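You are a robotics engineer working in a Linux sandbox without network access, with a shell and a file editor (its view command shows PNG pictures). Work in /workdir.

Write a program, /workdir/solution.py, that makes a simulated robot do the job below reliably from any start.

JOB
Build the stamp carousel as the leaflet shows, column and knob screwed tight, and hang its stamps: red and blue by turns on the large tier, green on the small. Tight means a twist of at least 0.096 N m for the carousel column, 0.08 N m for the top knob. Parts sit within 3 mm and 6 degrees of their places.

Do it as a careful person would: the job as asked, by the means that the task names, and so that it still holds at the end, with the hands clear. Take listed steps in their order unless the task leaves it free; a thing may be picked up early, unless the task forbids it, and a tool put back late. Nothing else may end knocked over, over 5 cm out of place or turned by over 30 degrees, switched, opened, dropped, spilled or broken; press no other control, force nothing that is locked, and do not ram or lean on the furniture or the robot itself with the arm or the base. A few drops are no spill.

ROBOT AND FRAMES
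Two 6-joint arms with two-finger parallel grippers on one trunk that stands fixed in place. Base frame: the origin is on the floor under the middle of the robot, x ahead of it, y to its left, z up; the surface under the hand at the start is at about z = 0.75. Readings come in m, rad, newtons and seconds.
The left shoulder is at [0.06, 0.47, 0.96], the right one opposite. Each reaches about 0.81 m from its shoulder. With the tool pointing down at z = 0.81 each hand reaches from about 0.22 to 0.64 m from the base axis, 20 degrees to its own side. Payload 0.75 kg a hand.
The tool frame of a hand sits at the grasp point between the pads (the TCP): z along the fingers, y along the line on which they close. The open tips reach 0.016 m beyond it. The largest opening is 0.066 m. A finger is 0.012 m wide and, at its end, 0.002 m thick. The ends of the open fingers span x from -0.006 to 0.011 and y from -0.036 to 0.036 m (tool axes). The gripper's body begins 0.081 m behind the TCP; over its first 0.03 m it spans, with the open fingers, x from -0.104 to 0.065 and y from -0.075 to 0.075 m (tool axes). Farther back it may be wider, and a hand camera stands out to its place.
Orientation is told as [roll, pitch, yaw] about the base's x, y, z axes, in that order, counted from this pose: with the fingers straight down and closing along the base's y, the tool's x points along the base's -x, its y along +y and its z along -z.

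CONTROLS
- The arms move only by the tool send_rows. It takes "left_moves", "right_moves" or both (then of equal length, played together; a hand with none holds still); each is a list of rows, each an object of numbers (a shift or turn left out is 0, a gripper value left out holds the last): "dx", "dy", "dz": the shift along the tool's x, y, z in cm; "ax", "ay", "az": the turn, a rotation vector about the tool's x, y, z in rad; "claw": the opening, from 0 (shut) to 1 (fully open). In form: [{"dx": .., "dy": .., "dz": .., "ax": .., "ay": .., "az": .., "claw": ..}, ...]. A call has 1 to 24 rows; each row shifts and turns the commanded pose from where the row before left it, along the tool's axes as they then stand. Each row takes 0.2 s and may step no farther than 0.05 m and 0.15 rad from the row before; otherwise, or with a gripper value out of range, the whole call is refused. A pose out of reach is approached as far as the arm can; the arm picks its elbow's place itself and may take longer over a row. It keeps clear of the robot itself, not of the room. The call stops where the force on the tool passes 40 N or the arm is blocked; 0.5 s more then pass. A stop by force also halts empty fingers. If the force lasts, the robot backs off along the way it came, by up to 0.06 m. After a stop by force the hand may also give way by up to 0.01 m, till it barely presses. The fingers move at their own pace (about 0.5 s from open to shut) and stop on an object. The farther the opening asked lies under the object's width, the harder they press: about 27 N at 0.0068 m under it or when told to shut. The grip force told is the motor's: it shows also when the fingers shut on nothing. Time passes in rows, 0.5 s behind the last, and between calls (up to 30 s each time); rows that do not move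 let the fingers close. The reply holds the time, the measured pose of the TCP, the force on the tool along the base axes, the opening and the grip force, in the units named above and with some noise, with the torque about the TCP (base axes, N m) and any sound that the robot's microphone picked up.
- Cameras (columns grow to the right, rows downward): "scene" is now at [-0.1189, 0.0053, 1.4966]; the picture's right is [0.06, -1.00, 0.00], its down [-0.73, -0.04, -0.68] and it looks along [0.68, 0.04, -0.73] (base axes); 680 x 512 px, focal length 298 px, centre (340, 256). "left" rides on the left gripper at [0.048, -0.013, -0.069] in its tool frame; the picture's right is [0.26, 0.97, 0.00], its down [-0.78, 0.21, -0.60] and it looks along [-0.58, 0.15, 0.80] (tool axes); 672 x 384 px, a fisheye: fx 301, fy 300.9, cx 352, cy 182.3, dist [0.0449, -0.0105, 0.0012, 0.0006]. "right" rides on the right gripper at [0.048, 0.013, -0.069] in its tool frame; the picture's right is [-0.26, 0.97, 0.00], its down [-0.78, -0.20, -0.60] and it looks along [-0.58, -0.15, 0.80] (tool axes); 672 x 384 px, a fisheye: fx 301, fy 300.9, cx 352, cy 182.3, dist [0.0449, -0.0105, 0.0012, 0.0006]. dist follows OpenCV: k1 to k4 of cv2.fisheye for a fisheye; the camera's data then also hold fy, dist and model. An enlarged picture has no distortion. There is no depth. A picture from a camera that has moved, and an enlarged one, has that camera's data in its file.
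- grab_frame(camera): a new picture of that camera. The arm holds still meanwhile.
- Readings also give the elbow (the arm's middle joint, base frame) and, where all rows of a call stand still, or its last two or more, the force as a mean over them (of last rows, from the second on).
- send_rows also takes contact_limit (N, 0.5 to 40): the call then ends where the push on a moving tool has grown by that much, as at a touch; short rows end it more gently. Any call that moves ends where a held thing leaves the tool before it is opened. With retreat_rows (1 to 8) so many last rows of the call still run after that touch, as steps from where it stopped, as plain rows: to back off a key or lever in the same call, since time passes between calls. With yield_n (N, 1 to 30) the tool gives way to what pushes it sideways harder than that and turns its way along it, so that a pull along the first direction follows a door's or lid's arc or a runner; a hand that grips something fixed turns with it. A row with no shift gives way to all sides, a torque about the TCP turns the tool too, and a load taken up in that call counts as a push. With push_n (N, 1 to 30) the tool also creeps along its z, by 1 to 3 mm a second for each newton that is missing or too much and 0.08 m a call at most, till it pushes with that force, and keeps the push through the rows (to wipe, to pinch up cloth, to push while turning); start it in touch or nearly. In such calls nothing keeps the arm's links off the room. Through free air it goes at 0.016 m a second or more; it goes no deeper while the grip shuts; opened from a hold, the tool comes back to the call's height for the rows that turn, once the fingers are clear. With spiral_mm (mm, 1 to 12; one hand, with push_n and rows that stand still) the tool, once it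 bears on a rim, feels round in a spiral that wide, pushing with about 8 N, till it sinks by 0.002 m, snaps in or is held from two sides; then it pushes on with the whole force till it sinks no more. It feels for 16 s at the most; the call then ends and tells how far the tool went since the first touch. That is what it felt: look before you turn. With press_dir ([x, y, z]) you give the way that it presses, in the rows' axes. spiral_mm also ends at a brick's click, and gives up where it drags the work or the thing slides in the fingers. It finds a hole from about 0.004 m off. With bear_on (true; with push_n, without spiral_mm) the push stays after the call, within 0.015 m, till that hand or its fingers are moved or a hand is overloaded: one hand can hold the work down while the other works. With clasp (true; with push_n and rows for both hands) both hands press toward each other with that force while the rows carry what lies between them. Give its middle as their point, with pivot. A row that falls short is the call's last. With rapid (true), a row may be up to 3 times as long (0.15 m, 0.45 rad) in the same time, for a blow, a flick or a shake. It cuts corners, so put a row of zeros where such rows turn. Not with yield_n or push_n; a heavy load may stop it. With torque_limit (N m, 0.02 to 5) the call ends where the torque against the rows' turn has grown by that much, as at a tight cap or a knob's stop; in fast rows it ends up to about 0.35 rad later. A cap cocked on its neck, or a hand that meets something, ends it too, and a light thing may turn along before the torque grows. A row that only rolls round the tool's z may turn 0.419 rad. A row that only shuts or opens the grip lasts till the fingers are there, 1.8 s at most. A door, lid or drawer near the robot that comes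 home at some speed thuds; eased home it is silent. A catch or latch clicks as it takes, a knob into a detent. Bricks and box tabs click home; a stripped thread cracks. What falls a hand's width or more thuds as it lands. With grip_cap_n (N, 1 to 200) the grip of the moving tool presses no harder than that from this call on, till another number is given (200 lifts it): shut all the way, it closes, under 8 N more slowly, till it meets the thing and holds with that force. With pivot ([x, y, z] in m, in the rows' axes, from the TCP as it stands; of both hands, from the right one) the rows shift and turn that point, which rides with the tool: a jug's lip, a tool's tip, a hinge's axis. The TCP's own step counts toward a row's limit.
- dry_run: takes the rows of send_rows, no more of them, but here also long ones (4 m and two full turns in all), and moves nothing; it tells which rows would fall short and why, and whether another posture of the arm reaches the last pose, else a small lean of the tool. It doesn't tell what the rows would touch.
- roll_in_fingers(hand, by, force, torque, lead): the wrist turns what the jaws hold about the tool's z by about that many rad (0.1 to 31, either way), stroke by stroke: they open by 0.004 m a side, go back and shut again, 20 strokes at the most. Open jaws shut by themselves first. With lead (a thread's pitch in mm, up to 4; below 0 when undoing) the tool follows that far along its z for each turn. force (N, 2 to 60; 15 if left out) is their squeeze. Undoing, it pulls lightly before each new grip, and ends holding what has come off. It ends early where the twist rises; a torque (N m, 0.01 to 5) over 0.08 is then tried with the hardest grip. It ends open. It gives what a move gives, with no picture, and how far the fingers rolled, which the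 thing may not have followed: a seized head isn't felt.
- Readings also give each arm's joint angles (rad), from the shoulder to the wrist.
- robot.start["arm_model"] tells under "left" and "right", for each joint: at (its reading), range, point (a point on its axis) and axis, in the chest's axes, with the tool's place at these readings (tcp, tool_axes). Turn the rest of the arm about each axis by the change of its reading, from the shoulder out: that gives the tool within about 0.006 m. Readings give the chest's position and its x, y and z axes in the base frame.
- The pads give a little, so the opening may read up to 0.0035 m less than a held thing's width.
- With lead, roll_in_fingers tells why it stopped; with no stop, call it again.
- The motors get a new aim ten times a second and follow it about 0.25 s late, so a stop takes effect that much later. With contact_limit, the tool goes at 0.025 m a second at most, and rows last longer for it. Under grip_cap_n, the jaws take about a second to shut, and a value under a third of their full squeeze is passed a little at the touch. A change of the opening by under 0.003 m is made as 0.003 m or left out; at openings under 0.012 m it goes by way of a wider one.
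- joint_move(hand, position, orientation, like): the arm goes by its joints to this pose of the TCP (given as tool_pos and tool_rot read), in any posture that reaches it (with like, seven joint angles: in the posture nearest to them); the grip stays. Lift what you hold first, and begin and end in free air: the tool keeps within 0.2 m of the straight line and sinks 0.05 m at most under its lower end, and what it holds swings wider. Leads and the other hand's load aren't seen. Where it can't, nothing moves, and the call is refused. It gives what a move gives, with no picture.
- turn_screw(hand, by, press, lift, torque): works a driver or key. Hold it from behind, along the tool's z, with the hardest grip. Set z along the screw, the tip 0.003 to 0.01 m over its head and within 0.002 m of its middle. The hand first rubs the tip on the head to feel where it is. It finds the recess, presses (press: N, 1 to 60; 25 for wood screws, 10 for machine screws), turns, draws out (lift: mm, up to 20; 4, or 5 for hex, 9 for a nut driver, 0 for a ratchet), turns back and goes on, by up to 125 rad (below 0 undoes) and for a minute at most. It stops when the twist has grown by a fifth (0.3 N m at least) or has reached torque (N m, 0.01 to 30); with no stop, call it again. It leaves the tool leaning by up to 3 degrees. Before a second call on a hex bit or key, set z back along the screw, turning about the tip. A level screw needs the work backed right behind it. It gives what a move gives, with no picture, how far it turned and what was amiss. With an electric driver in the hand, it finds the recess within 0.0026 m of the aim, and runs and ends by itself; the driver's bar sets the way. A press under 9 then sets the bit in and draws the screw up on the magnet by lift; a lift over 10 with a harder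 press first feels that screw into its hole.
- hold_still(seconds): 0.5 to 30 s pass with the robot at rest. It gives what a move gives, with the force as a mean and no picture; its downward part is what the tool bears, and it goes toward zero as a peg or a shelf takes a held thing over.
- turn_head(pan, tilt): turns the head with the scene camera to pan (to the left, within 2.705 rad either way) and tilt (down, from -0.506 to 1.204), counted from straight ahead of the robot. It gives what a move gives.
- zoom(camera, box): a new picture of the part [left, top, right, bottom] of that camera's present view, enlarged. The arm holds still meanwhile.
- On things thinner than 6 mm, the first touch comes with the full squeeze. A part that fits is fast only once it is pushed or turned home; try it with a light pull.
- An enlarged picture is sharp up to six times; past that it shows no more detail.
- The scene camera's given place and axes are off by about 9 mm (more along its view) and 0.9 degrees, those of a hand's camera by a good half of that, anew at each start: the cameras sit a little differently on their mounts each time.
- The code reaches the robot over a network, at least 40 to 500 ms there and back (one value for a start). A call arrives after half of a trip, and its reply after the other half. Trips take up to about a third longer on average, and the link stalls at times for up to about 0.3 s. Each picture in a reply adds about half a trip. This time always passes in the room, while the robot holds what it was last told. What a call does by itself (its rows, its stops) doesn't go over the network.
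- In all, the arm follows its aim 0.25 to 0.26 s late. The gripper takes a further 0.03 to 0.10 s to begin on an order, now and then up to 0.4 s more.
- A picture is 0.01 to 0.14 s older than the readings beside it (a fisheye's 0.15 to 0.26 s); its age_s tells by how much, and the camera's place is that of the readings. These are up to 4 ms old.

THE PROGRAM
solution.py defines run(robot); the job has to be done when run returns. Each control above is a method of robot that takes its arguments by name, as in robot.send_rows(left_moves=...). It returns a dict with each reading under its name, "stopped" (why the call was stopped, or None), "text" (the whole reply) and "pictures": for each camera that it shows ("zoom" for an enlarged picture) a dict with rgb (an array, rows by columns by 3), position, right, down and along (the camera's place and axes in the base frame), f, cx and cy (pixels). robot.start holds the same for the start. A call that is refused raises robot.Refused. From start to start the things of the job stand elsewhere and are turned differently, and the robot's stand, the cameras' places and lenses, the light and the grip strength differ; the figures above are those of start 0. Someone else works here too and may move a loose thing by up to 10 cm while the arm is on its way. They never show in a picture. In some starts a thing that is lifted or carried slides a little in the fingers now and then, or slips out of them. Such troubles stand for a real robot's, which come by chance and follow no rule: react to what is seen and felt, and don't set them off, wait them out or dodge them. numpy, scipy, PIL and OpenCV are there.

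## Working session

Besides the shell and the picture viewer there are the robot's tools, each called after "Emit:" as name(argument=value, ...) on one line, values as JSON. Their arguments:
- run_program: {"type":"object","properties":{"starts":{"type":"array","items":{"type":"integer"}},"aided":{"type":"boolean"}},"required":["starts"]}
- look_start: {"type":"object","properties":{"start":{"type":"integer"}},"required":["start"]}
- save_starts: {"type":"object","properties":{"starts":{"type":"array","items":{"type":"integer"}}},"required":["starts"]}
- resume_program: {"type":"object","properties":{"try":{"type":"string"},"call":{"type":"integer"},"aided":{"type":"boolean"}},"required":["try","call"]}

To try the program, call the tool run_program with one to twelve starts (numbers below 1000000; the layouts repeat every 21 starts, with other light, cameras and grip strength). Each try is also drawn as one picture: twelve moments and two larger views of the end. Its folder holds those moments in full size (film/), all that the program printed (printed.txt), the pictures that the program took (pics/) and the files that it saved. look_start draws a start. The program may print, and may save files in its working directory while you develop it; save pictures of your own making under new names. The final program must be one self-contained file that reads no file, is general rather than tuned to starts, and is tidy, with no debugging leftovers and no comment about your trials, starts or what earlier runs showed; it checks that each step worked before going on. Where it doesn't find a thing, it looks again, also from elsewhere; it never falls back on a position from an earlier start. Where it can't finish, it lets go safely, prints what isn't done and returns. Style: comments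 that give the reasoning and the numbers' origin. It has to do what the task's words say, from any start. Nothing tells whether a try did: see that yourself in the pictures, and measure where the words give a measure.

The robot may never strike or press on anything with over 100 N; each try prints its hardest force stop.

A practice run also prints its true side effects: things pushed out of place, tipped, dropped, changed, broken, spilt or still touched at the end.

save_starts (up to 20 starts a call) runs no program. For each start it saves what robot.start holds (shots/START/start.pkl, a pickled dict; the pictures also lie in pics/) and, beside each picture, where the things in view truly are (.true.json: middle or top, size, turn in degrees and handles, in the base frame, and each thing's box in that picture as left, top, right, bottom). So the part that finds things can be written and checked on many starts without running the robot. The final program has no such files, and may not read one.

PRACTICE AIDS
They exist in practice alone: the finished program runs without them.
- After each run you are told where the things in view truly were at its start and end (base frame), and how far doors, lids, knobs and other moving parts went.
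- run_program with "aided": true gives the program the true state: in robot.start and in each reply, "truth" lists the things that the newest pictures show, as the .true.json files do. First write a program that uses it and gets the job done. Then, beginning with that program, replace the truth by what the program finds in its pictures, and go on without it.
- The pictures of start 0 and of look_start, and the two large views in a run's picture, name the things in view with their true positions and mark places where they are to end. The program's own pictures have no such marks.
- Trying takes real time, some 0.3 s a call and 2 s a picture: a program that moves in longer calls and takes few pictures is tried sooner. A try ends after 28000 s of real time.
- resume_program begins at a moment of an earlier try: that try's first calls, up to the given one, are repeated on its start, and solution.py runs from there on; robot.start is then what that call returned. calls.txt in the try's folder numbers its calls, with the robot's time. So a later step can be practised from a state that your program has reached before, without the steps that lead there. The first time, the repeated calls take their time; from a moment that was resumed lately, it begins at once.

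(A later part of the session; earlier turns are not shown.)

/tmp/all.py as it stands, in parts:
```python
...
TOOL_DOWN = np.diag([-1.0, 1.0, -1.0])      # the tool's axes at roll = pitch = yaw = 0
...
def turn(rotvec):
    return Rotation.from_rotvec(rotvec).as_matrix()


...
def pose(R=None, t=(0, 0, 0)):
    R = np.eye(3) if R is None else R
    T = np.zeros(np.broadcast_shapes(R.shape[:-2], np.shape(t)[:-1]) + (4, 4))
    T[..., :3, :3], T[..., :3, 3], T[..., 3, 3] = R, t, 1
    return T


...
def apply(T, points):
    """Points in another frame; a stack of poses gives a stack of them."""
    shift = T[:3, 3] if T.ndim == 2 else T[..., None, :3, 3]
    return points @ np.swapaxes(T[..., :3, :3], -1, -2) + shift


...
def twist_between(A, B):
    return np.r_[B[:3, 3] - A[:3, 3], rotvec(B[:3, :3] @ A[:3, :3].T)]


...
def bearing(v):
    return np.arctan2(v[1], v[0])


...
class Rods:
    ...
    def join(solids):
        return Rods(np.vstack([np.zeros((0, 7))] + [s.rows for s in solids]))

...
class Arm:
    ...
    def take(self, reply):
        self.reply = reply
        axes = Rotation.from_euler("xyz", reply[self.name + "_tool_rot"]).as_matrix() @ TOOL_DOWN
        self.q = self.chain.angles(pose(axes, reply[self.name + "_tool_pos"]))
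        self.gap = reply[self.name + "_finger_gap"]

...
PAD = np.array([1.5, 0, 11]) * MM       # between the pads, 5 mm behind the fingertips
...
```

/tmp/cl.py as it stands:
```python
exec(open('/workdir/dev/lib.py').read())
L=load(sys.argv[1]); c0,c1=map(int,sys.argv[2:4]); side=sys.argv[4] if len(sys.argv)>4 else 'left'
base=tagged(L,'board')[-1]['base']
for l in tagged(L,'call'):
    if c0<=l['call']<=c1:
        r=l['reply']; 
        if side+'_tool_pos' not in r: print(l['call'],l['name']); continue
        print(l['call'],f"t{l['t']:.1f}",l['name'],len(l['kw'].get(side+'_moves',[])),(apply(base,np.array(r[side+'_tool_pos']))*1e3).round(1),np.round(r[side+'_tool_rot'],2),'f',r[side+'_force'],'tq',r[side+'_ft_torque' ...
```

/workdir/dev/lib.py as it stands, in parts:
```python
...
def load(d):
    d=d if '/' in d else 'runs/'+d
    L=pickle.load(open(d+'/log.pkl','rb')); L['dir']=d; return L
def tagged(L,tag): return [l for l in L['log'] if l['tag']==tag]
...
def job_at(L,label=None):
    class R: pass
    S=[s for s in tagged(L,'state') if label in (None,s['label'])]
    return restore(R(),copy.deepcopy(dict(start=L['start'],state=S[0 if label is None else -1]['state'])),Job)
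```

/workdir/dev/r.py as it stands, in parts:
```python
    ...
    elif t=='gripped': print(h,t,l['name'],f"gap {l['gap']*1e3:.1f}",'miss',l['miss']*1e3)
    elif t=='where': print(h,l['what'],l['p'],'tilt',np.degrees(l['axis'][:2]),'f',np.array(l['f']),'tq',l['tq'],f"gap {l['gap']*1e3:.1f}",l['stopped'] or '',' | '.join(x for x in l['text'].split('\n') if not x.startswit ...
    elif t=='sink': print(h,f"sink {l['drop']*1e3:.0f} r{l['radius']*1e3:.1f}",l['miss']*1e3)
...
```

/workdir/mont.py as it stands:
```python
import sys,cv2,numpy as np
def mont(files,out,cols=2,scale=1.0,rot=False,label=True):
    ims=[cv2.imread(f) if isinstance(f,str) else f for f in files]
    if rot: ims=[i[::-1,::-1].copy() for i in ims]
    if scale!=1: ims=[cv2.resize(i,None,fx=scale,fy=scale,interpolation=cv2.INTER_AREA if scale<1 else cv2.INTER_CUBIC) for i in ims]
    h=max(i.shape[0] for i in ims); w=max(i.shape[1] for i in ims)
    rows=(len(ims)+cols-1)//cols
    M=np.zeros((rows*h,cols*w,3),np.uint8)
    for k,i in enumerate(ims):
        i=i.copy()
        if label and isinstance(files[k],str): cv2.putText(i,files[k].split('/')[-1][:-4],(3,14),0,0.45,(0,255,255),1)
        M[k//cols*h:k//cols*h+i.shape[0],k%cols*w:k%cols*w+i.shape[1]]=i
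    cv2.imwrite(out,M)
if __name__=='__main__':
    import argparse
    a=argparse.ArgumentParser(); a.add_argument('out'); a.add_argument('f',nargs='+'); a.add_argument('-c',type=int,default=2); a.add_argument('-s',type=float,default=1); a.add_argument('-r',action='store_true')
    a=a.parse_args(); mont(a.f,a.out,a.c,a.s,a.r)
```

View /tmp/a.png

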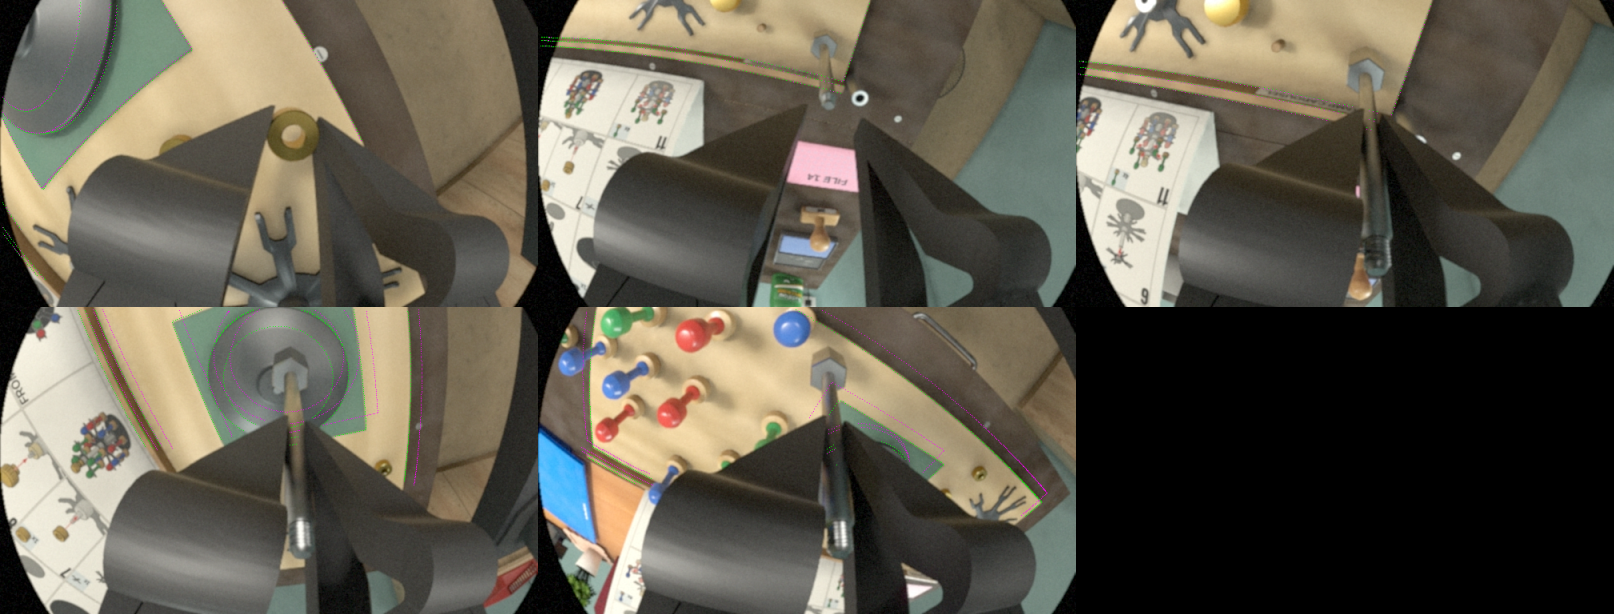

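```bash
cd /workdir && python3 - <<'E'
exec(open('/workdir/dev/lib.py').read())
L=load('019_start14')
for c in (87,88):
    l=[l for l in tagged(L,'call') if l['call']==c][0]
    r=[l for l in tagged(L,'call') if l['call']==85][0]['reply']
    if c==87: T=pose(Rotation.from_euler('xyz',r['left_tool_rot']).as_matrix()@TOOL_DOWN,r['left_tool_pos']); T0=T.copy()
    for row in l['kw']['left_moves']:
        T=T@pose(turn([row.get(k,0) for k in('ax','ay','az')]),np.array([row.get(k,0) for k in('dx','dy','dz')])/100)
        print(c,((T-T0)[:3,3]*1e3).round(1))
    print(l['t'],l['real'])
E
```

```text
87 [ 7.4 23.3 -5. ]
87 [15.2 45.5 -4.8]
87 [22.9 67.8 -4.5]
87 [22.9 67.8 -4.5]
87 [25.2 66.9 38. ]
87 [24.5 66.7 64.8]
87 [23.8 66.5 91.5]
87 [23.8 66.5 91.5]
87 [ 4.3 41.  89.6]
87 [-14.7  17.4  91.2]
87 [-34.4  -5.7  91.1]
87 [-54.2 -28.7  89.9]
87 [-73.4 -52.1  87.7]
87 [-91.3 -76.6  85.2]
87 [-106.1 -103.    82.9]
87 [-116.1 -131.7   81.6]
87 [-118.1 -162.6   75.5]
87 [-118.4 -193.2   76.3]
87 [-116.7 -223.7   77.3]
87 [-114.3 -254.1   78. ]
87 [-112.3 -284.5   78.2]
87 [-111.2 -314.9   77.7]
87 [-111.2 -314.9   77.7]
87 [-113.  -312.6   52. ]
231.9 490.02582907676697
88 [-113.5 -312.7   30.7]
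88 [-113.5 -312.7   30.7]
88 [-113.5 -312.7   30.7]
88 [-111.6 -314.1   39.1]
233.3 491.9339292049408
```

```bash
cd /workdir && python3 dev/r.py 019_start3 330 490 | grep -E "stroke|TROUBLE|pulled|pressed|STATE|turning|stack|knob" | cut -c1-200
```

```text
c331 t755 held knob 0.83 1.00 grip [3.2 0.1 9.4] d [ 0.1 -0.  -0.5] rot [-0.  -0.3 -0. ]
c331 t755 stack 0.64 0.21 [-8.5  0.2  0.1]
c333 t757 held knob 0.83 1.00 grip [3.2 0.1 9.4] d [-0.  0.  0.] rot [ 0.  -0.3  0. ]
c333 t757 stack 0.74 0.15 [-7.4  1.4  0.1]
c335 t761 pressed at [-7.4  1.4] [ -7.3   1.6 174.2] tilt [0.  0.1] f [-2.5  1.4  3.2] tq [-0.03, 0.04, -0.02] gap 29.4  
c337 t768 first stroke 3.1 [ -5.8   0.7 173.4] tilt [-0.4  0.5] f [ 3.3 -3.4  2.1] tq [0.05, 0.04, 0.04] gap 29.4  
c338 t769 pulled 5: rise 1.1 f [-2.9, 2.9, -9.1]
c341 t772 stack 0.76 0.42 [-10.7   4.1   0.5]
c341 t772 resting knob 0.86 1.00 grip [-10.7   4.2 189. ] d [0.  0.1 1. ] rot [0. 0. 0.]
c342 t772 STATE step7s
c342 t772 turning knob with left lean -0.00 angle 3.14 cost 1.22
c346 t782 stack 0.68 0.30 [-10.8   5.5   0.3]
c350 t791 stack 0.73 0.35 [-10.6   4.3   0.6]
c355 t806 stack 0.73 0.35 [-10.7   4.3   0.7]
c360 t821 stack 0.72 0.35 [-10.5   4.3   0.8]
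c369 t843 stroke 0.0 torque 0.03 idle [0.05 0.01 0.01] gap 29.2 miss [ 0.2  0.8 -0. ] []
c371 t846 stack 0.70 0.34 [-11.    4.4   0.5]
c377 t863 stroke 3.1 torque 0.01 idle [0.05 0.01 0.01] gap 29.2 miss [-0.3  0.8  0.4] []
c379 t865 stack 0.72 0.34 [-11.    4.5   0.5]
c387 t886 stroke 6.3 torque 0.05 idle [0.05 0.01 0.01] gap 29.2 miss [ 0.5  1.8 -0.3] []
c389 t888 stack 0.70 0.34 [-11.2   4.7   0.5]
c395 t905 stroke 9.4 torque 0.03 idle [0.05 0.01 0.01] gap 28.8 miss [-0.4  1.  -1.5] []
c397 t908 stack 0.72 0.34 [-11.    4.4   0.5]
c405 t928 stroke 12.6 torque 0.03 idle [0.05 0.01 0.01] gap 29.2 miss [0.  0.8 0.7] []
c407 t930 stack 0.72 0.35 [-11.1   4.5   0.5]
c415 t950 stroke 15.7 torque 0.02 idle [0.05 0.01 0.01] gap 29.2 miss [-0.3  1.   0.5] []
c417 t951 stack 0.71 0.34 [-11.    4.7   0.6]
c423 t969 stroke 18.8 torque 0.03 idle [0.05 0.01 0.01] gap 29.2 miss [0.6 1.1 0.1] []
c425 t971 stack 0.72 0.34 [-11.4   5.    0.5]
c433 t992 stroke 22.0 torque 0.02 idle [0.05 0.01 0.01] gap 29.2 miss [-0.   1.5  0.7] []
c435 t994 stack 0.72 0.34 [-11.4   5.1   0.5]
c441 t1011 stroke 25.1 torque 0.05 idle [0.05 0.01 0.01] gap 29.2 miss [-0.9  0.7 -0.2] []
c443 t1013 stack 0.73 0.34 [-11.5   4.8   0.5]
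c449 t1031 stroke 28.3 torque 0.03 idle [0.05 0.01 0.01] gap 29.2 miss [-0.1  1.   0.2] []
c451 t1033 stack 0.76 0.31 [-11.4   5.    0.4]
c457 t1051 stroke 31.4 torque 0.15 idle [0.05 0.01 0.01] gap 29.2 miss [0.3 1.1 0.6] []
c459 t1053 stack 0.74 0.32 [-11.7   5.2   0.3]
c466 t1072 stroke 34.6 torque 0.08 idle [0.05 0.01 0.01] gap 23.5 miss [-8.7 -7.2 -0.9] []
c468 t1073 stack 0.71 0.30 [-13.1   1.9   0.3]
c472 t1087 TROUBLE Trouble('the left arm was stopped on its way')['step', 'build', 'turn_down', 'sweep', 'follow']
c480 t1096 stack 0.70 0.74 [-25.6   5.7  -0.1]
c480 t1096 STATE stock480
c480 t1096 turning knob with left lean -0.00 angle 3.14 cost 1.22
c483 t1106 stack 0.74 0.26 [-25.2   6.    0.2]
c487 t1115 stack 0.72 0.27 [-24.9   5.7   0.3]
```

```bash
cd /workdir && for s in 0 4 6 10 12 2 14 16 13 19; do echo "== $s"; python3 - <<E
exec(open('/workdir/dev/lib.py').read())
import re
L=load('019_start$s')
on=False; out=[]
for l in L['log']:
    if l['tag']=='say':
        t=l['text']
        if t.startswith('turning knob'): on=True; out.append(t[12:])
        elif on and t.startswith('stroke'):
            m=re.match(r'stroke (\S+) torque (\S+) idle (\[.*?\]) gap (\S+) miss (\[.*?\])',t)
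            if m[1]=='0.0': out.append('idle'+m[3])
            out.append(m[2])
        elif on and t.startswith('TROUBLE') and 'turn_down' in t: out.append('TROUBLE')
print(' '.join(out))
E
done
```

```text
== 0
 with left lean -0.00 angle 3.14 cost 1.24 idle[-0.02 -0.01  0.  ] 0.00 0.02 0.03 0.03 0.03 0.03 0.02 -0.02 0.04 0.00 0.15 0.25
== 4
 with left lean -0.00 angle 3.14 cost 1.22 idle[ 0.02 -0.02  0.  ] 0.02 0.07 0.02 0.04 0.01 0.07 0.06 0.06 0.07 0.05 0.15 0.21
== 6
 with left lean -0.00 angle 3.14 cost 1.26 idle[0.   0.02 0.03] 0.03 0.04 0.03 0.02 0.03 0.08 0.00 0.01 0.05 0.05 0.01 0.49 0.41
== 10
 with left lean -0.00 angle 3.14 cost 1.23 idle[ 0.01  0.01 -0.02] 0.05 0.06 0.02 0.05 0.03 0.06 0.05 0.04 0.08 0.03 0.04 0.37 0.30
== 12
 with left lean -0.00 angle 3.14 cost 1.22 idle[-0.04 -0.01  0.  ] 0.01 0.03 0.02 0.00 -0.02 0.03 0.02 0.01 -0.00 0.05 0.01 TROUBLE  with left lean -0.00 angle 3.14 cost 1.22 idle[ 0.01 -0.01 -0.01] 0.31 0.32
== 2
 with left lean -0.00 angle 3.14 cost 1.24 idle[0.03 0.03 0.  ] 0.01 0.02 -0.03 0.07 0.02 0.06 0.07 0.05 0.07 0.05 0.13 0.26
== 14
 with left lean -0.00 angle 3.14 cost 1.22 idle[ 0.02 -0.   -0.01] 0.06 0.05 0.02 0.08 -0.01 0.03 0.05 0.03 0.01 -0.00 0.14 TROUBLE  with left lean -0.00 angle 3.14 cost 1.23 idle[-0.    0.02  0.01] 0.37 0.31
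== 16
 with left lean -0.00 angle 3.14 cost 1.22 idle[-0.01 -0.03  0.02] 0.02 -0.00 0.01 0.03 -0.01 0.01 0.01 0.04 0.05 0.02 0.02 0.42 0.36
== 13
 with left lean 0.63 angle 2.62 cost 1.54 idle[0.11 0.12 0.1 ] 0.11 0.15 0.13 0.13 0.11 0.11 0.09 0.18 0.09 0.14 0.12 0.13 0.11 0.40 0.27
== 19
 with left lean -0.00 angle 3.14 cost 1.34 idle[-0.02  0.01 -0.03] 0.05 0.06 0.02 0.03 0.04 0.05 0.03 0.03 0.04 0.05 0.01 0.18 0.07 0.07 0.11 0.21
```

```bash
cd /workdir && python3 dev/r.py 019_start19 440 520 | grep -E "stroke|TROUBLE|STATE|stack" | cut -c1-150; for s in 0 4 6 9 10 12 2 3 14 16 13 19; do echo -n "$s: "; python3 dev/r.py 019_start$s | grep -E "hex gap" | cut -c1-200; done
```

```text
c441 t1072 stroke 18.8 torque 0.03 idle [-0.02  0.01 -0.03] gap 28.9 miss [-0.4 -1.1 -0.2] []
c443 t1074 stack 0.84 0.32 [ 1.5 -1.6  0.1]
c450 t1094 stroke 22.0 torque 0.03 idle [-0.02  0.01 -0.03] gap 28.9 miss [-0.4 -1.   0.8] []
c452 t1097 stack 0.83 0.32 [ 1.5 -1.9  0.1]
c457 t1114 stroke 25.1 torque 0.04 idle [-0.02  0.01 -0.03] gap 28.9 miss [-0.2 -1.4  1.7] []
c459 t1116 stack 0.82 0.32 [ 1.8 -1.8  0.1]
c466 t1135 stroke 28.3 torque 0.05 idle [-0.02  0.01 -0.03] gap 28.9 miss [-0.3 -0.7  0.6] []
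c468 t1137 stack 0.83 0.32 [ 1.8 -2.  -0.1]
c473 t1154 stroke 31.4 torque 0.01 idle [-0.02  0.01 -0.03] gap 28.9 miss [-0.3 -1.2  0.8] []
c475 t1156 stack 0.82 0.32 [ 1.9 -2.1  0.1]
c480 t1173 stroke 34.6 torque 0.18 idle [-0.02  0.01 -0.03] gap 28.9 miss [ 0.2 -1.2 -0.3] []
c482 t1176 stack 0.80 0.31 [ 1.9 -2.2 -0.1]
c487 t1193 stroke 37.7 torque 0.07 idle [-0.02  0.01 -0.03] gap 28.9 miss [-2.2 -2.9 -1.1] []
c489 t1195 stack 0.79 0.32 [ 2.1 -1.9  0. ]
c494 t1212 stroke 40.8 torque 0.07 idle [-0.02  0.01 -0.03] gap 28.9 miss [-0.5 -2.1 -0.8] []
c496 t1214 stack 0.83 0.32 [ 1.8 -1.7  0.1]
c501 t1231 stroke 44.0 torque 0.11 idle [-0.02  0.01 -0.03] gap 28.9 miss [-2.3 -2.6 -1.9] []
c503 t1234 stack 0.77 0.33 [ 2.1 -1.8 -0.1]
c511 t1255 stroke 47.1 torque 0.21 idle [-0.02  0.01 -0.03] gap 28.9 miss [ 1.8  0.3 -0.9] []
c513 t1257 stack 0.77 0.31 [ 3.1 -1.5 -0.1]
c515 t1260 STATE step7
0: c197 t459 hex gap 21.3 idle [0.11 0.14 0.1 ] twists [0.06 0.09 0.13 0.14 0.19 0.18]
4: c202 t534 hex gap 22.2 idle [0.1 0.1 0.1] twists [0.13 0.1  0.18 0.14 0.16 0.41 0.52]
6: c211 t540 hex gap 21.6 idle [0.11 0.12 0.12] twists [0.08 0.11 0.16 0.17 0.16 0.38 0.52]
9: c184 t430 hex gap 21.5 idle [-0.    0.09  0.09] twists [0.14 0.2  0.27]
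10: c189 t490 hex gap 22.1 idle [0.08 0.13 0.13] twists [0.11 0.11 0.15 0.15 0.51 0.51]
12: c175 t466 hex gap 21.4 idle [ 0.11  0.11 -0.04] twists [0.14 0.17 0.2 ]
2: c176 t421 hex gap 21.7 idle [0.08 0.15 0.07] twists [0.14 0.16 0.16 0.19 0.2 ]
3: c190 t496 hex gap 21.4 idle [0.06 0.11 0.06] twists [0.13 0.2  0.19]
14: c209 t532 hex gap 21.4 idle [0.09 0.1  0.04] twists [0.17 0.16 0.18 0.2 ]
16: c171 t428 hex gap 21.4 idle [0.1  0.11 0.12] twists [0.12 0.14 0.19 0.21]
13: c183 t458 hex gap 21.4 idle [0.08 0.09 0.09] twists [0.07 0.12 0.16 0.18 0.2 ]
19: c193 t561 hex gap 22.4 idle [0.17 0.11 0.14] twists [0.09 0.11 0.18 0.17 0.14 0.13 0.45 0.4 ]
```

```bash
cd /workdir && python3 /tmp/cl.py 019_start3 452 474; python3 /tmp/cl.py 019_start19 462 500 | grep -E "gap 2[0-9]"
```

```text
452 t1038.9 send_rows 24 [-21.3   9.3 212. ] [ 0.   -0.03  0.34] f [2.3, -3.4, 0.4] tq [0.07, 0.05, -0.02] gap 39.1 grip 0.0 
453 t1040.9 send_rows 7 [-21.1  10.2 211.2] [-0.01 -0.03  0.79] f [0.4, -0.5, -0.9] tq [0.0, 0.03, -0.03] gap 39.1 grip 0.1 
454 t1042.3 send_rows 4 [-19.2   9.9 212.6] [-0.01 -0.03  0.79] f [2.7, -2.6, 0.9] tq [0.06, 0.05, 0.0] gap 39.1 grip 0.1 
455 t1043.7 send_rows 3 [-19.7  10.6 211.7] [-0.01 -0.03  0.79] f [1.1, -1.8, 2.2] tq [0.06, 0.04, 0.0] gap 29.2 grip 32.9 
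456 t1049.0 send_rows 24 [-23.9   5.7 211.4] [ 0.03  0.02 -1.9 ] f [6.0, -7.0, -0.9] tq [-0.01, 0.16, 0.0] gap 29.2 grip 32.4 
457 t1050.8 send_rows 6 [-25.    6.3 211.6] [ 0.02  0.03 -2.34] f [6.2, -7.3, -2.0] tq [0.01, 0.02, 0.13] gap 29.2 grip 32.5 
458 t1052.6 send_rows 3 [-25.8   7.3 212. ] [ 0.01  0.03 -2.35] f [3.0, -2.4, -0.3] tq [-0.06, -0.03, -0.01] gap 39.1 grip 0.1 
459 grab_frame
460 t1058.4 send_rows 24 [-22.4   9.4 211.7] [ 0.   -0.03  0.34] f [2.8, -2.5, 0.7] tq [0.05, 0.08, 0.01] gap 39.1 grip 0.1 
461 t1060.4 send_rows 7 [-22.2   9.9 211.1] [-0.01 -0.03  0.79] f [1.2, -0.4, 0.8] tq [0.02, 0.07, -0.01] gap 39.1 grip 0.1 
462 t1061.8 send_rows 4 [-22.   11.  212.8] [-0.01 -0.03  0.79] f [-0.6, -0.1, -0.3] tq [0.04, 0.03, -0.02] gap 39.1 grip 0.0 
463 t1063.2 send_rows 4 [-19.7   9.8 212.2] [-0.02 -0.03  0.79] f [-0.1, 0.5, -0.1] tq [-0.05, -0.08, 0.0] gap 39.1 grip 0.1 
464 t1064.6 send_rows 3 [-20.3  10.5 212. ] [-0.01 -0.03  0.78] f [-1.7, -0.1, 0.4] tq [-0.16, -0.21, 0.03] gap 29.2 grip 33.3 
465 t1070.0 send_rows 24 [-21.   12.7 212.4] [ 0.02  0.02 -1.85] f [2.0, 1.8, -0.3] tq [-0.02, -0.09, 0.37] gap 28.8 grip 32.6 
466 t1071.8 send_rows 6 [-16.4  14.9 212.8] [ 0.02  0.03 -2.32] f [7.1, -4.3, -0.4] tq [0.14, -0.01, 0.16] gap 23.5 grip 33.2 
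467 t1073.2 send_rows 3 [-24.6   8.5 212.7] [ 0.01  0.03 -2.35] f [2.1, -1.8, -1.3] tq [-0.06, -0.11, 0.01] gap 39.3 grip 0.1 
468 grab_frame
469 t1079.0 send_rows 24 [-22.4   6.2 211.8] [ 0.   -0.03  0.34] f [2.6, -1.8, -0.3] tq [-0.02, 0.02, 0.01] gap 39.3 grip 0.0 
470 t1080.9 send_rows 7 [-22.1   7.6 210.8] [-0.01 -0.03  0.79] f [2.0, -1.4, 1.1] tq [0.02, 0.09, 0.02] gap 39.3 grip 0.0 
471 t1082.3 send_rows 3 [-21.9   7.4 210.9] [-0.01 -0.03  0.79] f [1.2, -2.0, -0.5] tq [0.13, 0.09, 0.04] gap 28.8 grip 32.9 
472 t1086.9 send_rows 24 [-29.3  -7.7 215.8] [ 0.03 -0.03 -1.23] f [1.6, -3.4, -1.3] tq [0.0, -0.04, 0.0] gap 0.0 grip 23.7 stopped in row 19 (left hand): the held thing left the tool; the commanded pose is now the measured one
473 t1088.5 send_rows 5 [-28.4  -6.2 237.8] [ 0.03 -0.02 -1.22] f [0.2, -0.1, 0.2] tq [-0.08, -0.02, -0.02] gap 0.0 grip 23.5 
474 t1093.8 send_rows 23 [-187.5  497.1  362.5] [ 0.05 -0.01  0.54] f [0.2, 0.4, 0.4] tq [-0.03, 0.08, -0.01] gap 0.0 grip 22.7 
464 t1128.1 send_rows 3 [ 37.8   9.8 202.6] [ 0.04 -0.    0.54] f [-0.2, -0.4, 2.1] tq [-0.06, 0.05, -0.03] gap 28.9 grip 28.1 
465 t1133.6 send_rows 24 [ 34.7   6.6 202.2] [-0.04  0.02 -2.15] f [1.8, -3.2, 0.7] tq [-0.08, -0.09, 0.01] gap 28.9 grip 28.2 
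466 t1135.4 send_rows 6 [ 34.1   7.2 202. ] [-0.04  0.   -2.6 ] f [1.0, -1.2, -0.9] tq [-0.09, -0.04, 0.05] gap 28.9 grip 27.9 
471 t1146.3 send_rows 3 [ 38.    9.4 201.9] [ 0.04 -0.    0.54] f [-2.6, 1.4, -0.3] tq [-0.14, -0.14, -0.01] gap 28.9 grip 28.3 
472 t1151.8 send_rows 24 [ 34.8   6.5 201.4] [-0.04  0.02 -2.15] f [1.0, -3.4, 0.5] tq [-0.02, 0.07, 0.04] gap 28.9 grip 28.1 
473 t1153.7 send_rows 6 [ 34.    7.5 201.2] [-0.04  0.   -2.6 ] f [5.3, -5.2, 0.7] tq [0.05, 0.09, 0.01] gap 28.9 grip 27.3 
478 t1166.0 send_rows 3 [ 37.6   9.6 201.3] [ 0.04 -0.    0.54] f [-2.1, 2.4, 0.2] tq [-0.1, -0.08, 0.01] gap 28.9 grip 27.5 
479 t1171.5 send_rows 24 [ 34.    5.4 201.9] [-0.03  0.02 -2.13] f [1.2, -2.8, -0.4] tq [-0.1, 0.0, 0.16] gap 29.2 grip 27.9 
480 t1173.3 send_rows 6 [ 33.6   7.4 201.9] [-0.04  0.01 -2.59] f [3.7, -5.7, 0.7] tq [0.08, 0.08, 0.17] gap 28.9 grip 28.0 
485 t1185.2 send_rows 3 [ 37.4   9.8 201.8] [ 0.04 -0.    0.54] f [-2.9, 3.3, -2.4] tq [-0.19, -0.13, -0.02] gap 28.9 grip 27.7 
486 t1190.7 send_rows 24 [ 34.4   7.  202.3] [-0.03  0.02 -2.13] f [4.6, -7.3, 1.2] tq [0.1, 0.13, 0.14] gap 29.2 grip 28.2 
487 t1192.6 send_rows 6 [ 36.    9.  202.7] [-0.04  0.01 -2.58] f [5.3, -5.8, 0.0] tq [0.1, 0.12, 0.09] gap 28.9 grip 27.5 
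492 t1204.5 send_rows 3 [ 38.    9.6 201.7] [ 0.04 -0.    0.53] f [-0.9, 1.0, -0.9] tq [-0.1, -0.17, -0.01] gap 28.9 grip 28.2 
493 t1209.9 send_rows 24 [ 34.6   6.4 202.2] [-0.03  0.02 -2.13] f [2.1, -4.4, -1.3] tq [-0.03, 0.06, 0.14] gap 29.2 grip 28.0 
494 t1211.8 send_rows 6 [ 34.5   8.5 202.4] [-0.04  0.01 -2.59] f [3.4, -4.2, -3.5] tq [0.17, 0.1, 0.07] gap 28.9 grip 28.2 
499 t1223.8 send_rows 3 [ 37.3  10.  203.1] [ 0.04 -0.    0.54] f [-2.3, 1.7, -0.4] tq [-0.16, -0.11, 0.0] gap 28.9 grip 27.6 
500 t1229.5 send_rows 24 [ 34.6   7.2 203.3] [-0.03  0.02 -2.13] f [3.0, -5.3, 1.1] tq [0.06, 0.21, 0.18] gap 28.9 grip 27.5 
```

```bash
cd /workdir && cat > /tmp/hex.py <<'E'
exec(open('/workdir/dev/lib.py').read())
for n in sys.argv[1:]:
    L=load('019_start'+n)
    say=[l for l in tagged(L,'say') if l['text'].startswith('hex gap')][0]; c1=say['call']
    b=job_at(L,'step1'); a=b.arms[0]
    k=len(say['text'].split('twists')[1].split())
    print('==',n,say['text'])
    T0=None
    for l in tagged(L,'call'):
        if c1-k-1<=l['call']<=c1+1 and 'left_tool_pos' in l['reply']:
            a.take(l['reply']); T=a.tool; r=l['reply']
            if T0 is None: T0=T
            pad=apply(T,PAD)
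            print(l['call'],'yaw',round(twist_between(T0,T)[5],3),'pad',(pad*1e3).round(1),'f',r['left_force'],'tq',r['left_ft_torque'],'gap',round(a.gap*1e3,1))
    print([ (l['call'],round(np.degrees(bearing(l['now'][:3,0]))%60,1),(l['now'][:3,3]*1e3).round(1).tolist()) for l in tagged(L,'resting') if l['name']=='column' and c1-30<l['call']<c1+5])
E
python3 /tmp/hex.py 4 19 0 12 13
```

```text
== 4 hex gap 22.2 idle [0.1 0.1 0.1] twists [0.13 0.1  0.18 0.14 0.16 0.41 0.52]
194 yaw 0.0 pad [-1.5  1.  48.1] f [1.6, -2.3, -0.7] tq [0.03, 0.0, 0.06] gap 38.1
195 yaw -0.001 pad [-2.7  0.9 49.1] f [-0.9, 0.8, 0.2] tq [-0.05, -0.07, -0.08] gap 21.6
196 yaw -0.064 pad [-2.9  1.1 49.2] f [1.6, -3.6, -0.9] tq [0.1, -0.02, 0.2] gap 21.6
197 yaw -0.134 pad [-3.   1.2 49.1] f [0.2, -2.0, -1.2] tq [0.04, 0.13, 0.19] gap 21.6
198 yaw -0.194 pad [-2.6  1.1 49.1] f [0.7, -3.5, -0.4] tq [0.18, 0.0, 0.26] gap 21.6
199 yaw -0.263 pad [-3.   1.3 49.1] f [0.1, -3.3, -0.4] tq [0.22, -0.02, 0.22] gap 21.6
200 yaw -0.326 pad [-2.8  1.3 48.8] f [0.8, -3.0, -1.2] tq [0.19, -0.04, 0.24] gap 21.6
201 yaw -0.38 pad [-2.9  1.6 49. ] f [0.8, -4.6, -0.5] tq [0.16, 0.07, 0.48] gap 21.6
202 yaw -0.436 pad [-2.7  1.3 49. ] f [-0.5, -3.0, 0.4] tq [0.17, 0.08, 0.6] gap 22.2
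203 yaw -0.461 pad [-2.   1.7 49. ] f [0.8, -1.4, -1.8] tq [0.04, 0.0, 0.02] gap 38.1
[(184, np.float64(9.3), [-0.2, 0.6, 26.8]), (188, np.float64(5.1), [-1.6, 1.3, 27.4]), (205, np.float64(45.8), [-0.5, 1.8, 26.8])]
== 19 hex gap 22.4 idle [0.17 0.11 0.14] twists [0.09 0.11 0.18 0.17 0.14 0.13 0.45 0.4 ]
183 yaw 0.0 pad [ 1.2 -0.2 52.3] f [-0.6, 0.3, -0.3] tq [0.05, 0.04, -0.01] gap 38.1
184 yaw -0.008 pad [ 0.3  1.4 48. ] f [0.2, -0.1, -0.7] tq [-0.03, 0.02, -0.01] gap 38.1
185 yaw -0.011 pad [-0.4  0.3 48.9] f [0.1, -0.6, 0.5] tq [0.02, 0.0, -0.09] gap 21.4
186 yaw -0.065 pad [-0.5  0.3 48.7] f [0.2, -3.7, 0.2] tq [0.12, 0.13, 0.2] gap 21.4
187 yaw -0.132 pad [-0.5  0.6 48.6] f [0.3, -4.3, -1.0] tq [0.15, 0.17, 0.22] gap 21.4
188 yaw -0.203 pad [-0.4  0.7 48.6] f [-0.4, -2.6, -0.2] tq [0.23, 0.16, 0.3] gap 21.4
189 yaw -0.259 pad [-0.3  0.5 48.4] f [0.2, -2.3, -0.2] tq [0.21, 0.15, 0.29] gap 21.4
190 yaw -0.321 pad [-0.3  0.5 48.3] f [0.3, -3.4, -0.5] tq [0.16, 0.1, 0.26] gap 21.4
191 yaw -0.387 pad [-0.4  0.6 48.5] f [0.2, -3.2, 0.4] tq [0.13, 0.14, 0.25] gap 21.4
192 yaw -0.44 pad [-0.2  0.7 48.5] f [-1.4, -2.4, 0.1] tq [0.18, 0.09, 0.57] gap 21.8
193 yaw -0.502 pad [-0.1  0.9 48.7] f [0.5, -3.2, -1.5] tq [0.15, 0.05, 0.52] gap 22.4
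194 yaw -0.532 pad [ 1.1  0.9 49.6] f [1.0, -2.8, -2.8] tq [0.1, -0.07, 0.07] gap 38.4
[(174, np.float64(53.6), [0.6, -0.5, 27.7]), (178, np.float64(52.3), [0.9, 0.8, 27.2]), (196, np.float64(31.8), [0.5, 0.6, 27.1])]
== 0 hex gap 21.3 idle [0.11 0.14 0.1 ] twists [0.06 0.09 0.13 0.14 0.19 0.18]
190 yaw 0.0 pad [-6.6 -1.9 48.4] f [0.7, -0.3, -0.9] tq [0.02, 0.04, -0.04] gap 38.1
191 yaw 0.004 pad [-7.  -1.9 48.6] f [-0.6, 0.6, -0.4] tq [-0.13, -0.02, 0.01] gap 21.6
192 yaw -0.06 pad [-7.1 -1.9 48.6] f [-3.1, 0.7, 0.3] tq [0.09, -0.15, 0.16] gap 21.3
193 yaw -0.123 pad [-7.2 -1.9 48.6] f [-3.7, 1.5, 0.5] tq [0.06, -0.13, 0.18] gap 21.3
194 yaw -0.183 pad [-6.8 -1.9 48.5] f [-3.5, 0.3, 0.7] tq [-0.01, -0.03, 0.23] gap 21.3
195 yaw -0.245 pad [-6.8 -1.9 48.5] f [-3.1, 0.5, 0.7] tq [0.06, -0.17, 0.24] gap 21.3
196 yaw -0.303 pad [-6.8 -1.9 48.6] f [-4.6, 0.4, 1.7] tq [0.07, -0.02, 0.28] gap 21.3
197 yaw -0.369 pad [-7.1 -1.7 48.7] f [-3.0, 0.9, -0.4] tq [-0.04, 0.01, 0.28] gap 21.3
198 yaw -0.386 pad [-7.1 -1.3 48.5] f [-3.9, 2.0, 1.2] tq [0.01, -0.03, 0.06] gap 38.4
[(177, np.float64(50.4), [-6.2, -2.3, 25.1]), (180, np.float64(48.5), [-6.0, -1.5, 27.1]), (200, np.float64(28.6), [-6.1, -1.9, 27.6])]
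== 12 hex gap 21.4 idle [ 0.11  0.11 -0.04] twists [0.14 0.17 0.2 ]
170 yaw 0.0 pad [-5.8  4.1 48.9] f [-1.0, 1.1, 1.2] tq [-0.02, 0.06, -0.05] gap 37.9
171 yaw 0.592 pad [-6.4  4.1 48. ] f [0.0, 0.4, -0.7] tq [0.0, -0.06, 0.05] gap 37.9
172 yaw 0.594 pad [-5.6  3.7 48.1] f [1.1, -0.2, -0.4] tq [0.04, 0.1, -0.04] gap 21.4
173 yaw 0.527 pad [-5.8  3.5 47.9] f [-2.2, 0.6, 0.4] tq [-0.1, -0.08, 0.19] gap 21.4
174 yaw 0.464 pad [-6.   3.4 48. ] f [-2.5, 0.0, -0.7] tq [-0.12, 0.06, 0.22] gap 21.4
175 yaw 0.413 pad [-6.   3.5 48.2] f [-1.7, -0.9, -0.1] tq [-0.09, 0.07, 0.26] gap 21.4
176 yaw 0.389 pad [-6.5  3.5 49.4] f [-3.6, 2.2, 1.6] tq [-0.02, -0.05, 0.05] gap 38.4
[(163, np.float64(23.5), [-5.9, 2.7, 26.8]), (166, np.float64(24.9), [-5.4, 3.8, 28.0]), (178, np.float64(15.3), [-6.6, 3.9, 27.8])]
== 13 hex gap 21.4 idle [0.08 0.09 0.09] twists [0.07 0.12 0.16 0.18 0.2 ]
176 yaw 0.0 pad [-6.4  1.7 50.7] f [0.3, -1.4, -0.4] tq [0.01, -0.04, 0.03] gap 38.4
177 yaw -0.004 pad [-7.8  3.  49.8] f [2.1, -1.6, -1.5] tq [0.0, 0.03, -0.11] gap 38.4
178 yaw -0.002 pad [-7.7  3.1 49.9] f [2.5, -2.6, -0.2] tq [0.01, 0.03, -0.1] gap 21.4
179 yaw -0.052 pad [-8.   3.2 50.1] f [-1.7, -0.5, 0.5] tq [-0.03, -0.07, 0.15] gap 21.4
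180 yaw -0.119 pad [-8.   3.1 50.1] f [-0.7, -1.2, 0.4] tq [-0.07, -0.09, 0.2] gap 21.4
181 yaw -0.186 pad [-8.2  3.4 50.1] f [-2.5, -0.3, 1.0] tq [-0.08, -0.13, 0.23] gap 21.4
182 yaw -0.251 pad [-8.3  3.5 49.9] f [-4.0, 1.8, 1.7] tq [-0.07, -0.14, 0.24] gap 21.4
183 yaw -0.322 pad [-8.   3.3 50.1] f [-4.3, 3.9, 2.5] tq [-0.1, -0.16, 0.25] gap 21.4
184 yaw -0.326 pad [-7.2  4.1 49.9] f [-0.8, 0.9, 1.8] tq [0.04, 0.01, -0.07] gap 38.4
[(167, np.float64(1.1), [-8.8, 4.3, 25.5]), (170, np.float64(1.1), [-8.3, 3.9, 27.5]), (186, np.float64(43.5), [-8.6, 4.9, 27.6])]
```

```bash
cd /workdir && python3 - <<'E'
exec(open('/workdir/dev/lib.py').read())
import collections,re
C=collections.Counter(); keys=collections.Counter()
for d in sorted(glob.glob('runs/01[89]_start*')):
    L=load(d)
    for l in tagged(L,'call'):
        r=l['reply']; keys.update(r.keys())
        for x in r.get('text','').split('\n'):
            if not x.startswith(('t:','left_','right_','chest','head pan')): C[re.sub(r'[-\d.]+','#',x)[:150]]+=1
for k,v in C.most_common(30): print(v,k)
print(keys)
E
python3 dev/r.py 019_start12 655 680 | cut -c1-200 | grep -v "resting red\|resting blue"; python3 dev/r.py 019_start14 615 650 | cut -c1-200| grep -v "resting red\|resting blue" | head -30
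```

```text
7327 left joints allow a turn about the tool's z of: [#, #]
2865 right joints allow a turn about the tool's z of: [#, #]
2503 taken
641 # times; it has an f, cx and cy of its own
9 stopped in row # (left hand): the held thing left the tool; the commanded pose is now the measured one
1 stopped in row # (right hand): the held thing left the tool; the commanded pose is now the measured one
Counter({'stopped': 13498, 'text': 13498, 'pictures': 13498, 't': 10354, 'left_tool_pos': 10354, 'left_tool_rot': 10354, 'left_force': 10354, 'left_ft_torque': 10354, 'left_finger_gap': 10354, 'left_grip_force': 10354, 'left_joint angles': 10354, 'left_elbow': 10354, 'right_tool_pos': 10354, 'right_tool_rot': 10354, 'right_force': 10354, 'right_ft_torque': 10354, 'right_finger_gap': 10354, 'right_grip_force': 10354, 'right_joint angles': 10354, 'right_elbow': 10354, 'chest position': 10354, 'chest axes': 10354, 'head pan, tilt': 10354, "left joints allow a turn about the tool's z of": 7327, "right joints allow a turn about the tool's z of": 2865, 'taken': 2503, 'left_mean force': 2112, 'right_mean force': 2112, '6.40 times; it has an f, cx and cy of its own': 71, '5.03 times; it has an f, cx and cy of its own': 16, '5.79 times; it has an f, cx and cy of its own': 14, '4.71 times; it has an f, cx and cy of its own': 14, '4.93 times; it has an f, cx and cy of its own': 13, '4.33 times; it has an f, cx and cy of its own': 13, '4.42 times; it has an f, cx and cy of its own': 13, '3.72 times; it has an f, cx and cy of its own': 13, '5.75 times; it has an f, cx and cy of its own': 12, '5.90 times; it has an f, cx and cy of its own': 12, '5.57 times; it has an f, cx and cy of its own': 12, '4.17 times; it has an f, cx and cy of its own': 11, '4.62 times; it has an f, cx and cy of its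 own': 11, '5.81 times; it has an f, cx and cy of its own': 11, '5.14 times; it has an f, cx and cy of its own': 11, '5.46 times; it has an f, cx and cy of its own': 11, '5.18 times; it has an f, cx and cy of its own': 11, '6.31 times; it has an f, cx and cy of its own': 10, '5.73 times; it has an f, cx and cy of its own': 10, '3.18 times; it has an f, cx and cy of its own': 10, '3.10 times; it has an f, cx and cy of its own': 10, '2.88 times; it has an f, cx and cy of its own': 10, '3.70 times; it has an f, cx and cy of its own': 10, '4.47 times; it has an f, cx and cy of its own': 9, '5.00 times; it has an f, cx and cy of its own': 9, '5.25 times; it has an f, cx and cy of its own': 9, '5.55 times; it has an f, cx and cy of its own': 9, '5.32 times; it has an f, cx and cy of its own': 9, '5.87 times; it has an f, cx and cy of its own': 9, '3.39 times; it has an f, cx and cy of its own': 9, '3.74 times; it has an f, cx and cy of its own': 8, '4.53 times; it has an f, cx and cy of its own': 8, '3.95 times; it has an f, cx and cy of its own': 8, '3.36 times; it has an f, cx and cy of its own': 8, '3.77 times; it has an f, cx and cy of its own': 8, '4.00 times; it has an f, cx and cy of its own': 7, '3.23 times; it has an f, cx and cy of its own': 7, '3.43 times; it has an f, cx and cy of its own': 7, '4.98 times; it has an f, cx and cy of its own': 7, '5.76 times; it has an f, cx and cy of its own': 6, '3.32 times; it has an f, cx and cy of its own': 6, '3.03 times; it has an f, cx and cy of its own': 6, '4.37 times; it has an f, cx and cy of its own': 6, '3.15 times; it has an f, cx and cy of its own': 6, '2.92 times; it has an f, cx and cy of its own': 6, '4.26 times; it has an f, cx and cy of its own': 6, '4.27 times; it has an f, cx and cy of its own': 6, '3.12 times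; it has an f, cx and cy of its own': 6, '3.26 times; it has an f, cx and cy of its own': 5, '4.41 times; it has an f, cx and cy of its own': 5, '4.48 times; it has an f, cx and cy of its own': 5, '5.91 times; it has an f, cx and cy of its own': 5, '3.94 times; it has an f, cx and cy of its own': 5, '3.46 times; it has an f, cx and cy of its own': 5, '4.51 times; it has an f, cx and cy of its own': 4, '4.31 times; it has an f, cx and cy of its own': 4, '3.97 times; it has an f, cx and cy of its own': 4, '3.89 times; it has an f, cx and cy of its own': 4, '3.85 times; it has an f, cx and cy of its own': 4, '3.25 times; it has an f, cx and cy of its own': 3, '4.46 times; it has an f, cx and cy of its own': 3, '3.65 times; it has an f, cx and cy of its own': 3, '3.35 times; it has an f, cx and cy of its own': 3, '4.21 times; it has an f, cx and cy of its own': 3, '3.44 times; it has an f, cx and cy of its own': 3, '3.58 times; it has an f, cx and cy of its own': 3, '3.47 times; it has an f, cx and cy of its own': 3, '3.59 times; it has an f, cx and cy of its own': 3, '3.71 times; it has an f, cx and cy of its own': 3, '4.45 times; it has an f, cx and cy of its own': 2, '4.16 times; it has an f, cx and cy of its own': 2, '5.61 times; it has an f, cx and cy of its own': 2, 'stopped in row 6 (left hand)': 2, 'stopped in row 5 (left hand)': 2, '4.25 times; it has an f, cx and cy of its own': 2, '3.34 times; it has an f, cx and cy of its own': 2, '3.01 times; it has an f, cx and cy of its own': 2, '3.81 times; it has an f, cx and cy of its own': 2, '4.22 times; it has an f, cx and cy of its own': 2, '5.23 times; it has an f, cx and cy of its own': 2, '3.73 times; it has an f, cx and cy of its own': 1, 'stopped in row 8 (left hand)': 1, '5.77 times; it has an f, cx and cy of its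 own': 1, '4.43 times; it has an f, cx and cy of its own': 1, 'stopped in row 7 (left hand)': 1, '4.89 times; it has an f, cx and cy of its own': 1, '4.49 times; it has an f, cx and cy of its own': 1, '6.37 times; it has an f, cx and cy of its own': 1, '6.35 times; it has an f, cx and cy of its own': 1, '3.14 times; it has an f, cx and cy of its own': 1, '2.91 times; it has an f, cx and cy of its own': 1, '4.35 times; it has an f, cx and cy of its own': 1, '3.64 times; it has an f, cx and cy of its own': 1, '3.24 times; it has an f, cx and cy of its own': 1, '3.00 times; it has an f, cx and cy of its own': 1, 'stopped in row 24 (left hand)': 1, '3.80 times; it has an f, cx and cy of its own': 1, '4.20 times; it has an f, cx and cy of its own': 1, '4.30 times; it has an f, cx and cy of its own': 1, '3.96 times; it has an f, cx and cy of its own': 1, '3.45 times; it has an f, cx and cy of its own': 1, 'stopped in row 13 (left hand)': 1, '5.84 times; it has an f, cx and cy of its own': 1, '3.57 times; it has an f, cx and cy of its own': 1, 'stopped in row 5 (right hand)': 1, '5.12 times; it has an f, cx and cy of its own': 1, '3.93 times; it has an f, cx and cy of its own': 1, 'stopped in row 19 (left hand)': 1, '5.54 times; it has an f, cx and cy of its own': 1, '3.42 times; it has an f, cx and cy of its own': 1, '3.11 times; it has an f, cx and cy of its own': 1, '4.70 times; it has an f, cx and cy of its own': 1, '3.84 times; it has an f, cx and cy of its own': 1, '3.76 times; it has an f, cx and cy of its own': 1, '4.99 times; it has an f, cx and cy of its own': 1})
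c659 t1663 gripped blue stamp gap 20.4 miss [0.5 0.5 0. ]
c661 t1665 held blue stamp SLID 0.68 0.73 grip [ 3.2 -0.   9.9] d [ 1.3 -0.  -1.4] rot [  0.1 -72.2  -3.1]
c664 t1678 held blue stamp 0.64 0.70 grip [ 3.1  0.1 10.2] d [-0.2  0.1  0.3] rot [ 0.  -1.1  0. ]
c664 t1678 resting large tier 0.64 0.70 grip [-0.9  2.6 81.4] d [ 0.8  1.3 -0.6] rot [ 0.   0.  -0.2]
c668 t1694 TROUBLE Trouble("the right arm doesn't reach")['step', 'hang', 'move']
c676 t1705 gone green stamp [ -44. -131.   33.] 0.08
c676 t1705 gone green stamp [ -76. -289.   33.] 0.03
c676 t1705 found green stamp [ -57. -226.   33.] 0.88 
c676 t1705 found blue stamp [-77. -56.  12.] 0.74 lying
c676 t1705 found green stamp [-34. -85.  12.] 0.76 lying
c677 t1705 stack 0.75 0.50 [-1.5  2.3 -0.1]
c677 t1705 resting large tier 0.76 0.91 grip [-0.7  2.2 81.8] d [ 1.   0.9 -0.2] rot [-0.  -0.   0.4]
c677 t1705 resting small tier 0.84 0.80 grip [ -1.1   2.6 150. ] d [0.6 1.3 0. ] rot [ 0.  -0.  13.1]
c677 t1705 resting large tier 0.76 0.91 grip [-0.7  2.3 81.7] d [ 1.   1.  -0.3] rot [-0. -0.  0.]
c677 t1705 resting large tier 0.76 0.91 grip [-0.7  2.2 81.7] d [ 1.1  1.  -0.3] rot [-0. -0.  0.]
c677 t1705 resting small tier 0.84 0.80 grip [ -1.1   2.6 150. ] d [0.6 1.3 0. ] rot [ 0. -0.  0.]
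c677 t1705 STATE stock677
c677 t1705 plan blue stamp None inf 
c677 t1705 TROUBLE Trouble("the blue stamp can't be got at")['step', 'hang', 'prepare', 'lose']
c618 t1410 stroke 3.1 torque 0.31 idle [-0.    0.02  0.01] gap 28.9 miss [-1.7 -3.1  0.1] []
c620 t1412 stack 0.64 0.33 [-5.7 10.5  0.5]
c620 t1412 resting knob 0.77 1.00 grip [ -5.4  10.1 182.6] d [ 0.3 -0.4 -0. ] rot [0. 0. 0.]
c622 t1414 STATE step7
c622 t1414 plan red stamp right 1.4 lean 36
c622 t1414 fork 6 aside -0.26 cost 0.81
c622 t1414 relocating green stamp to [ 85. 290.  33.] tilt 1.0 with left lean 0.52 at 56 cost 1.5 later 1.4
c625 t1434 resting green stamp 0.71 0.85 grip [ -14.9 -100.4   55.4] d [ 0.4  0.7 -0.1] rot [0. 0. 0.]
c627 t1439 gripped green stamp gap 20.4 miss [0.4 0.1 0.6]
c629 t1441 held green stamp 0.62 0.97 grip [2.1 0.5 9.6] d [ 1.2  0.5 -1. ] rot [-0.5 -0.9  0.3]
c632 t1450 held green stamp 0.68 0.95 grip [ 2.8 -0.1 10.8] d [ 0.7 -0.6  1.2] rot [ 0.2  0.3 -0.1]
c633 t1452 TROUBLE Trouble('the left arm was stopped on its way')['step', 'hang', 'relocate', 'set_down', 'move', 'follow']
c639 t1459 found green stamp [ 95. 343.  12.] 0.80 lying
c640 t1459 stack 0.81 0.65 [-6.2 10.  -0.3]
c640 t1459 resting large tier 0.82 0.91 grip [-5.8  9.9 82. ] d [-0.1 -0.7 -0. ] rot [-0.   0.  -0.5]
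c640 t1459 resting small tier 0.85 0.87 grip [ -5.7   9.9 150. ] d [ 0.1 -0.7 -0. ] rot [ 0.  -0.  -0.4]
c640 t1459 resting large tier 0.82 0.91 grip [-5.8  9.8 81.9] d [-0.1 -0.7 -0.1] rot [-0.  0. -0.]
c640 t1459 resting large tier 0.82 0.91 grip [-5.8  9.9 81.9] d [-0.1 -0.7 -0.1] rot [ 0. -0.  0.]
c640 t1459 resting small tier 0.85 0.87 grip [ -5.7   9.9 150. ] d [ 0.1 -0.7 -0. ] rot [ 0. -0. -0.]
c640 t1459 STATE stock640
c640 t1459 plan red stamp right 1.4 lean 36
c640 t1459 fork 6 aside -0.25 cost 0.80
c645 t1478 gripped red stamp gap 20.4 miss [0.9 0.1 0.4]
c647 t1480 held red stamp 0.75 0.95 grip [ 1.7  0.3 10.1] d [ 1.2  0.3 -1. ] rot [-0.4 -1.2  0.3]
c649 t1484 held red stamp 0.78 0.95 grip [ 1.7  0.5 10.1] d [-0.   0.2  0. ] rot [-0.   0.2  0. ]
c649 t1484 resting large tier 0.78 0.29 grip [-5.2  9.6 81.7] d [ 0.5 -0.9 -0.3] rot [-0.   0.  -0.5]
```

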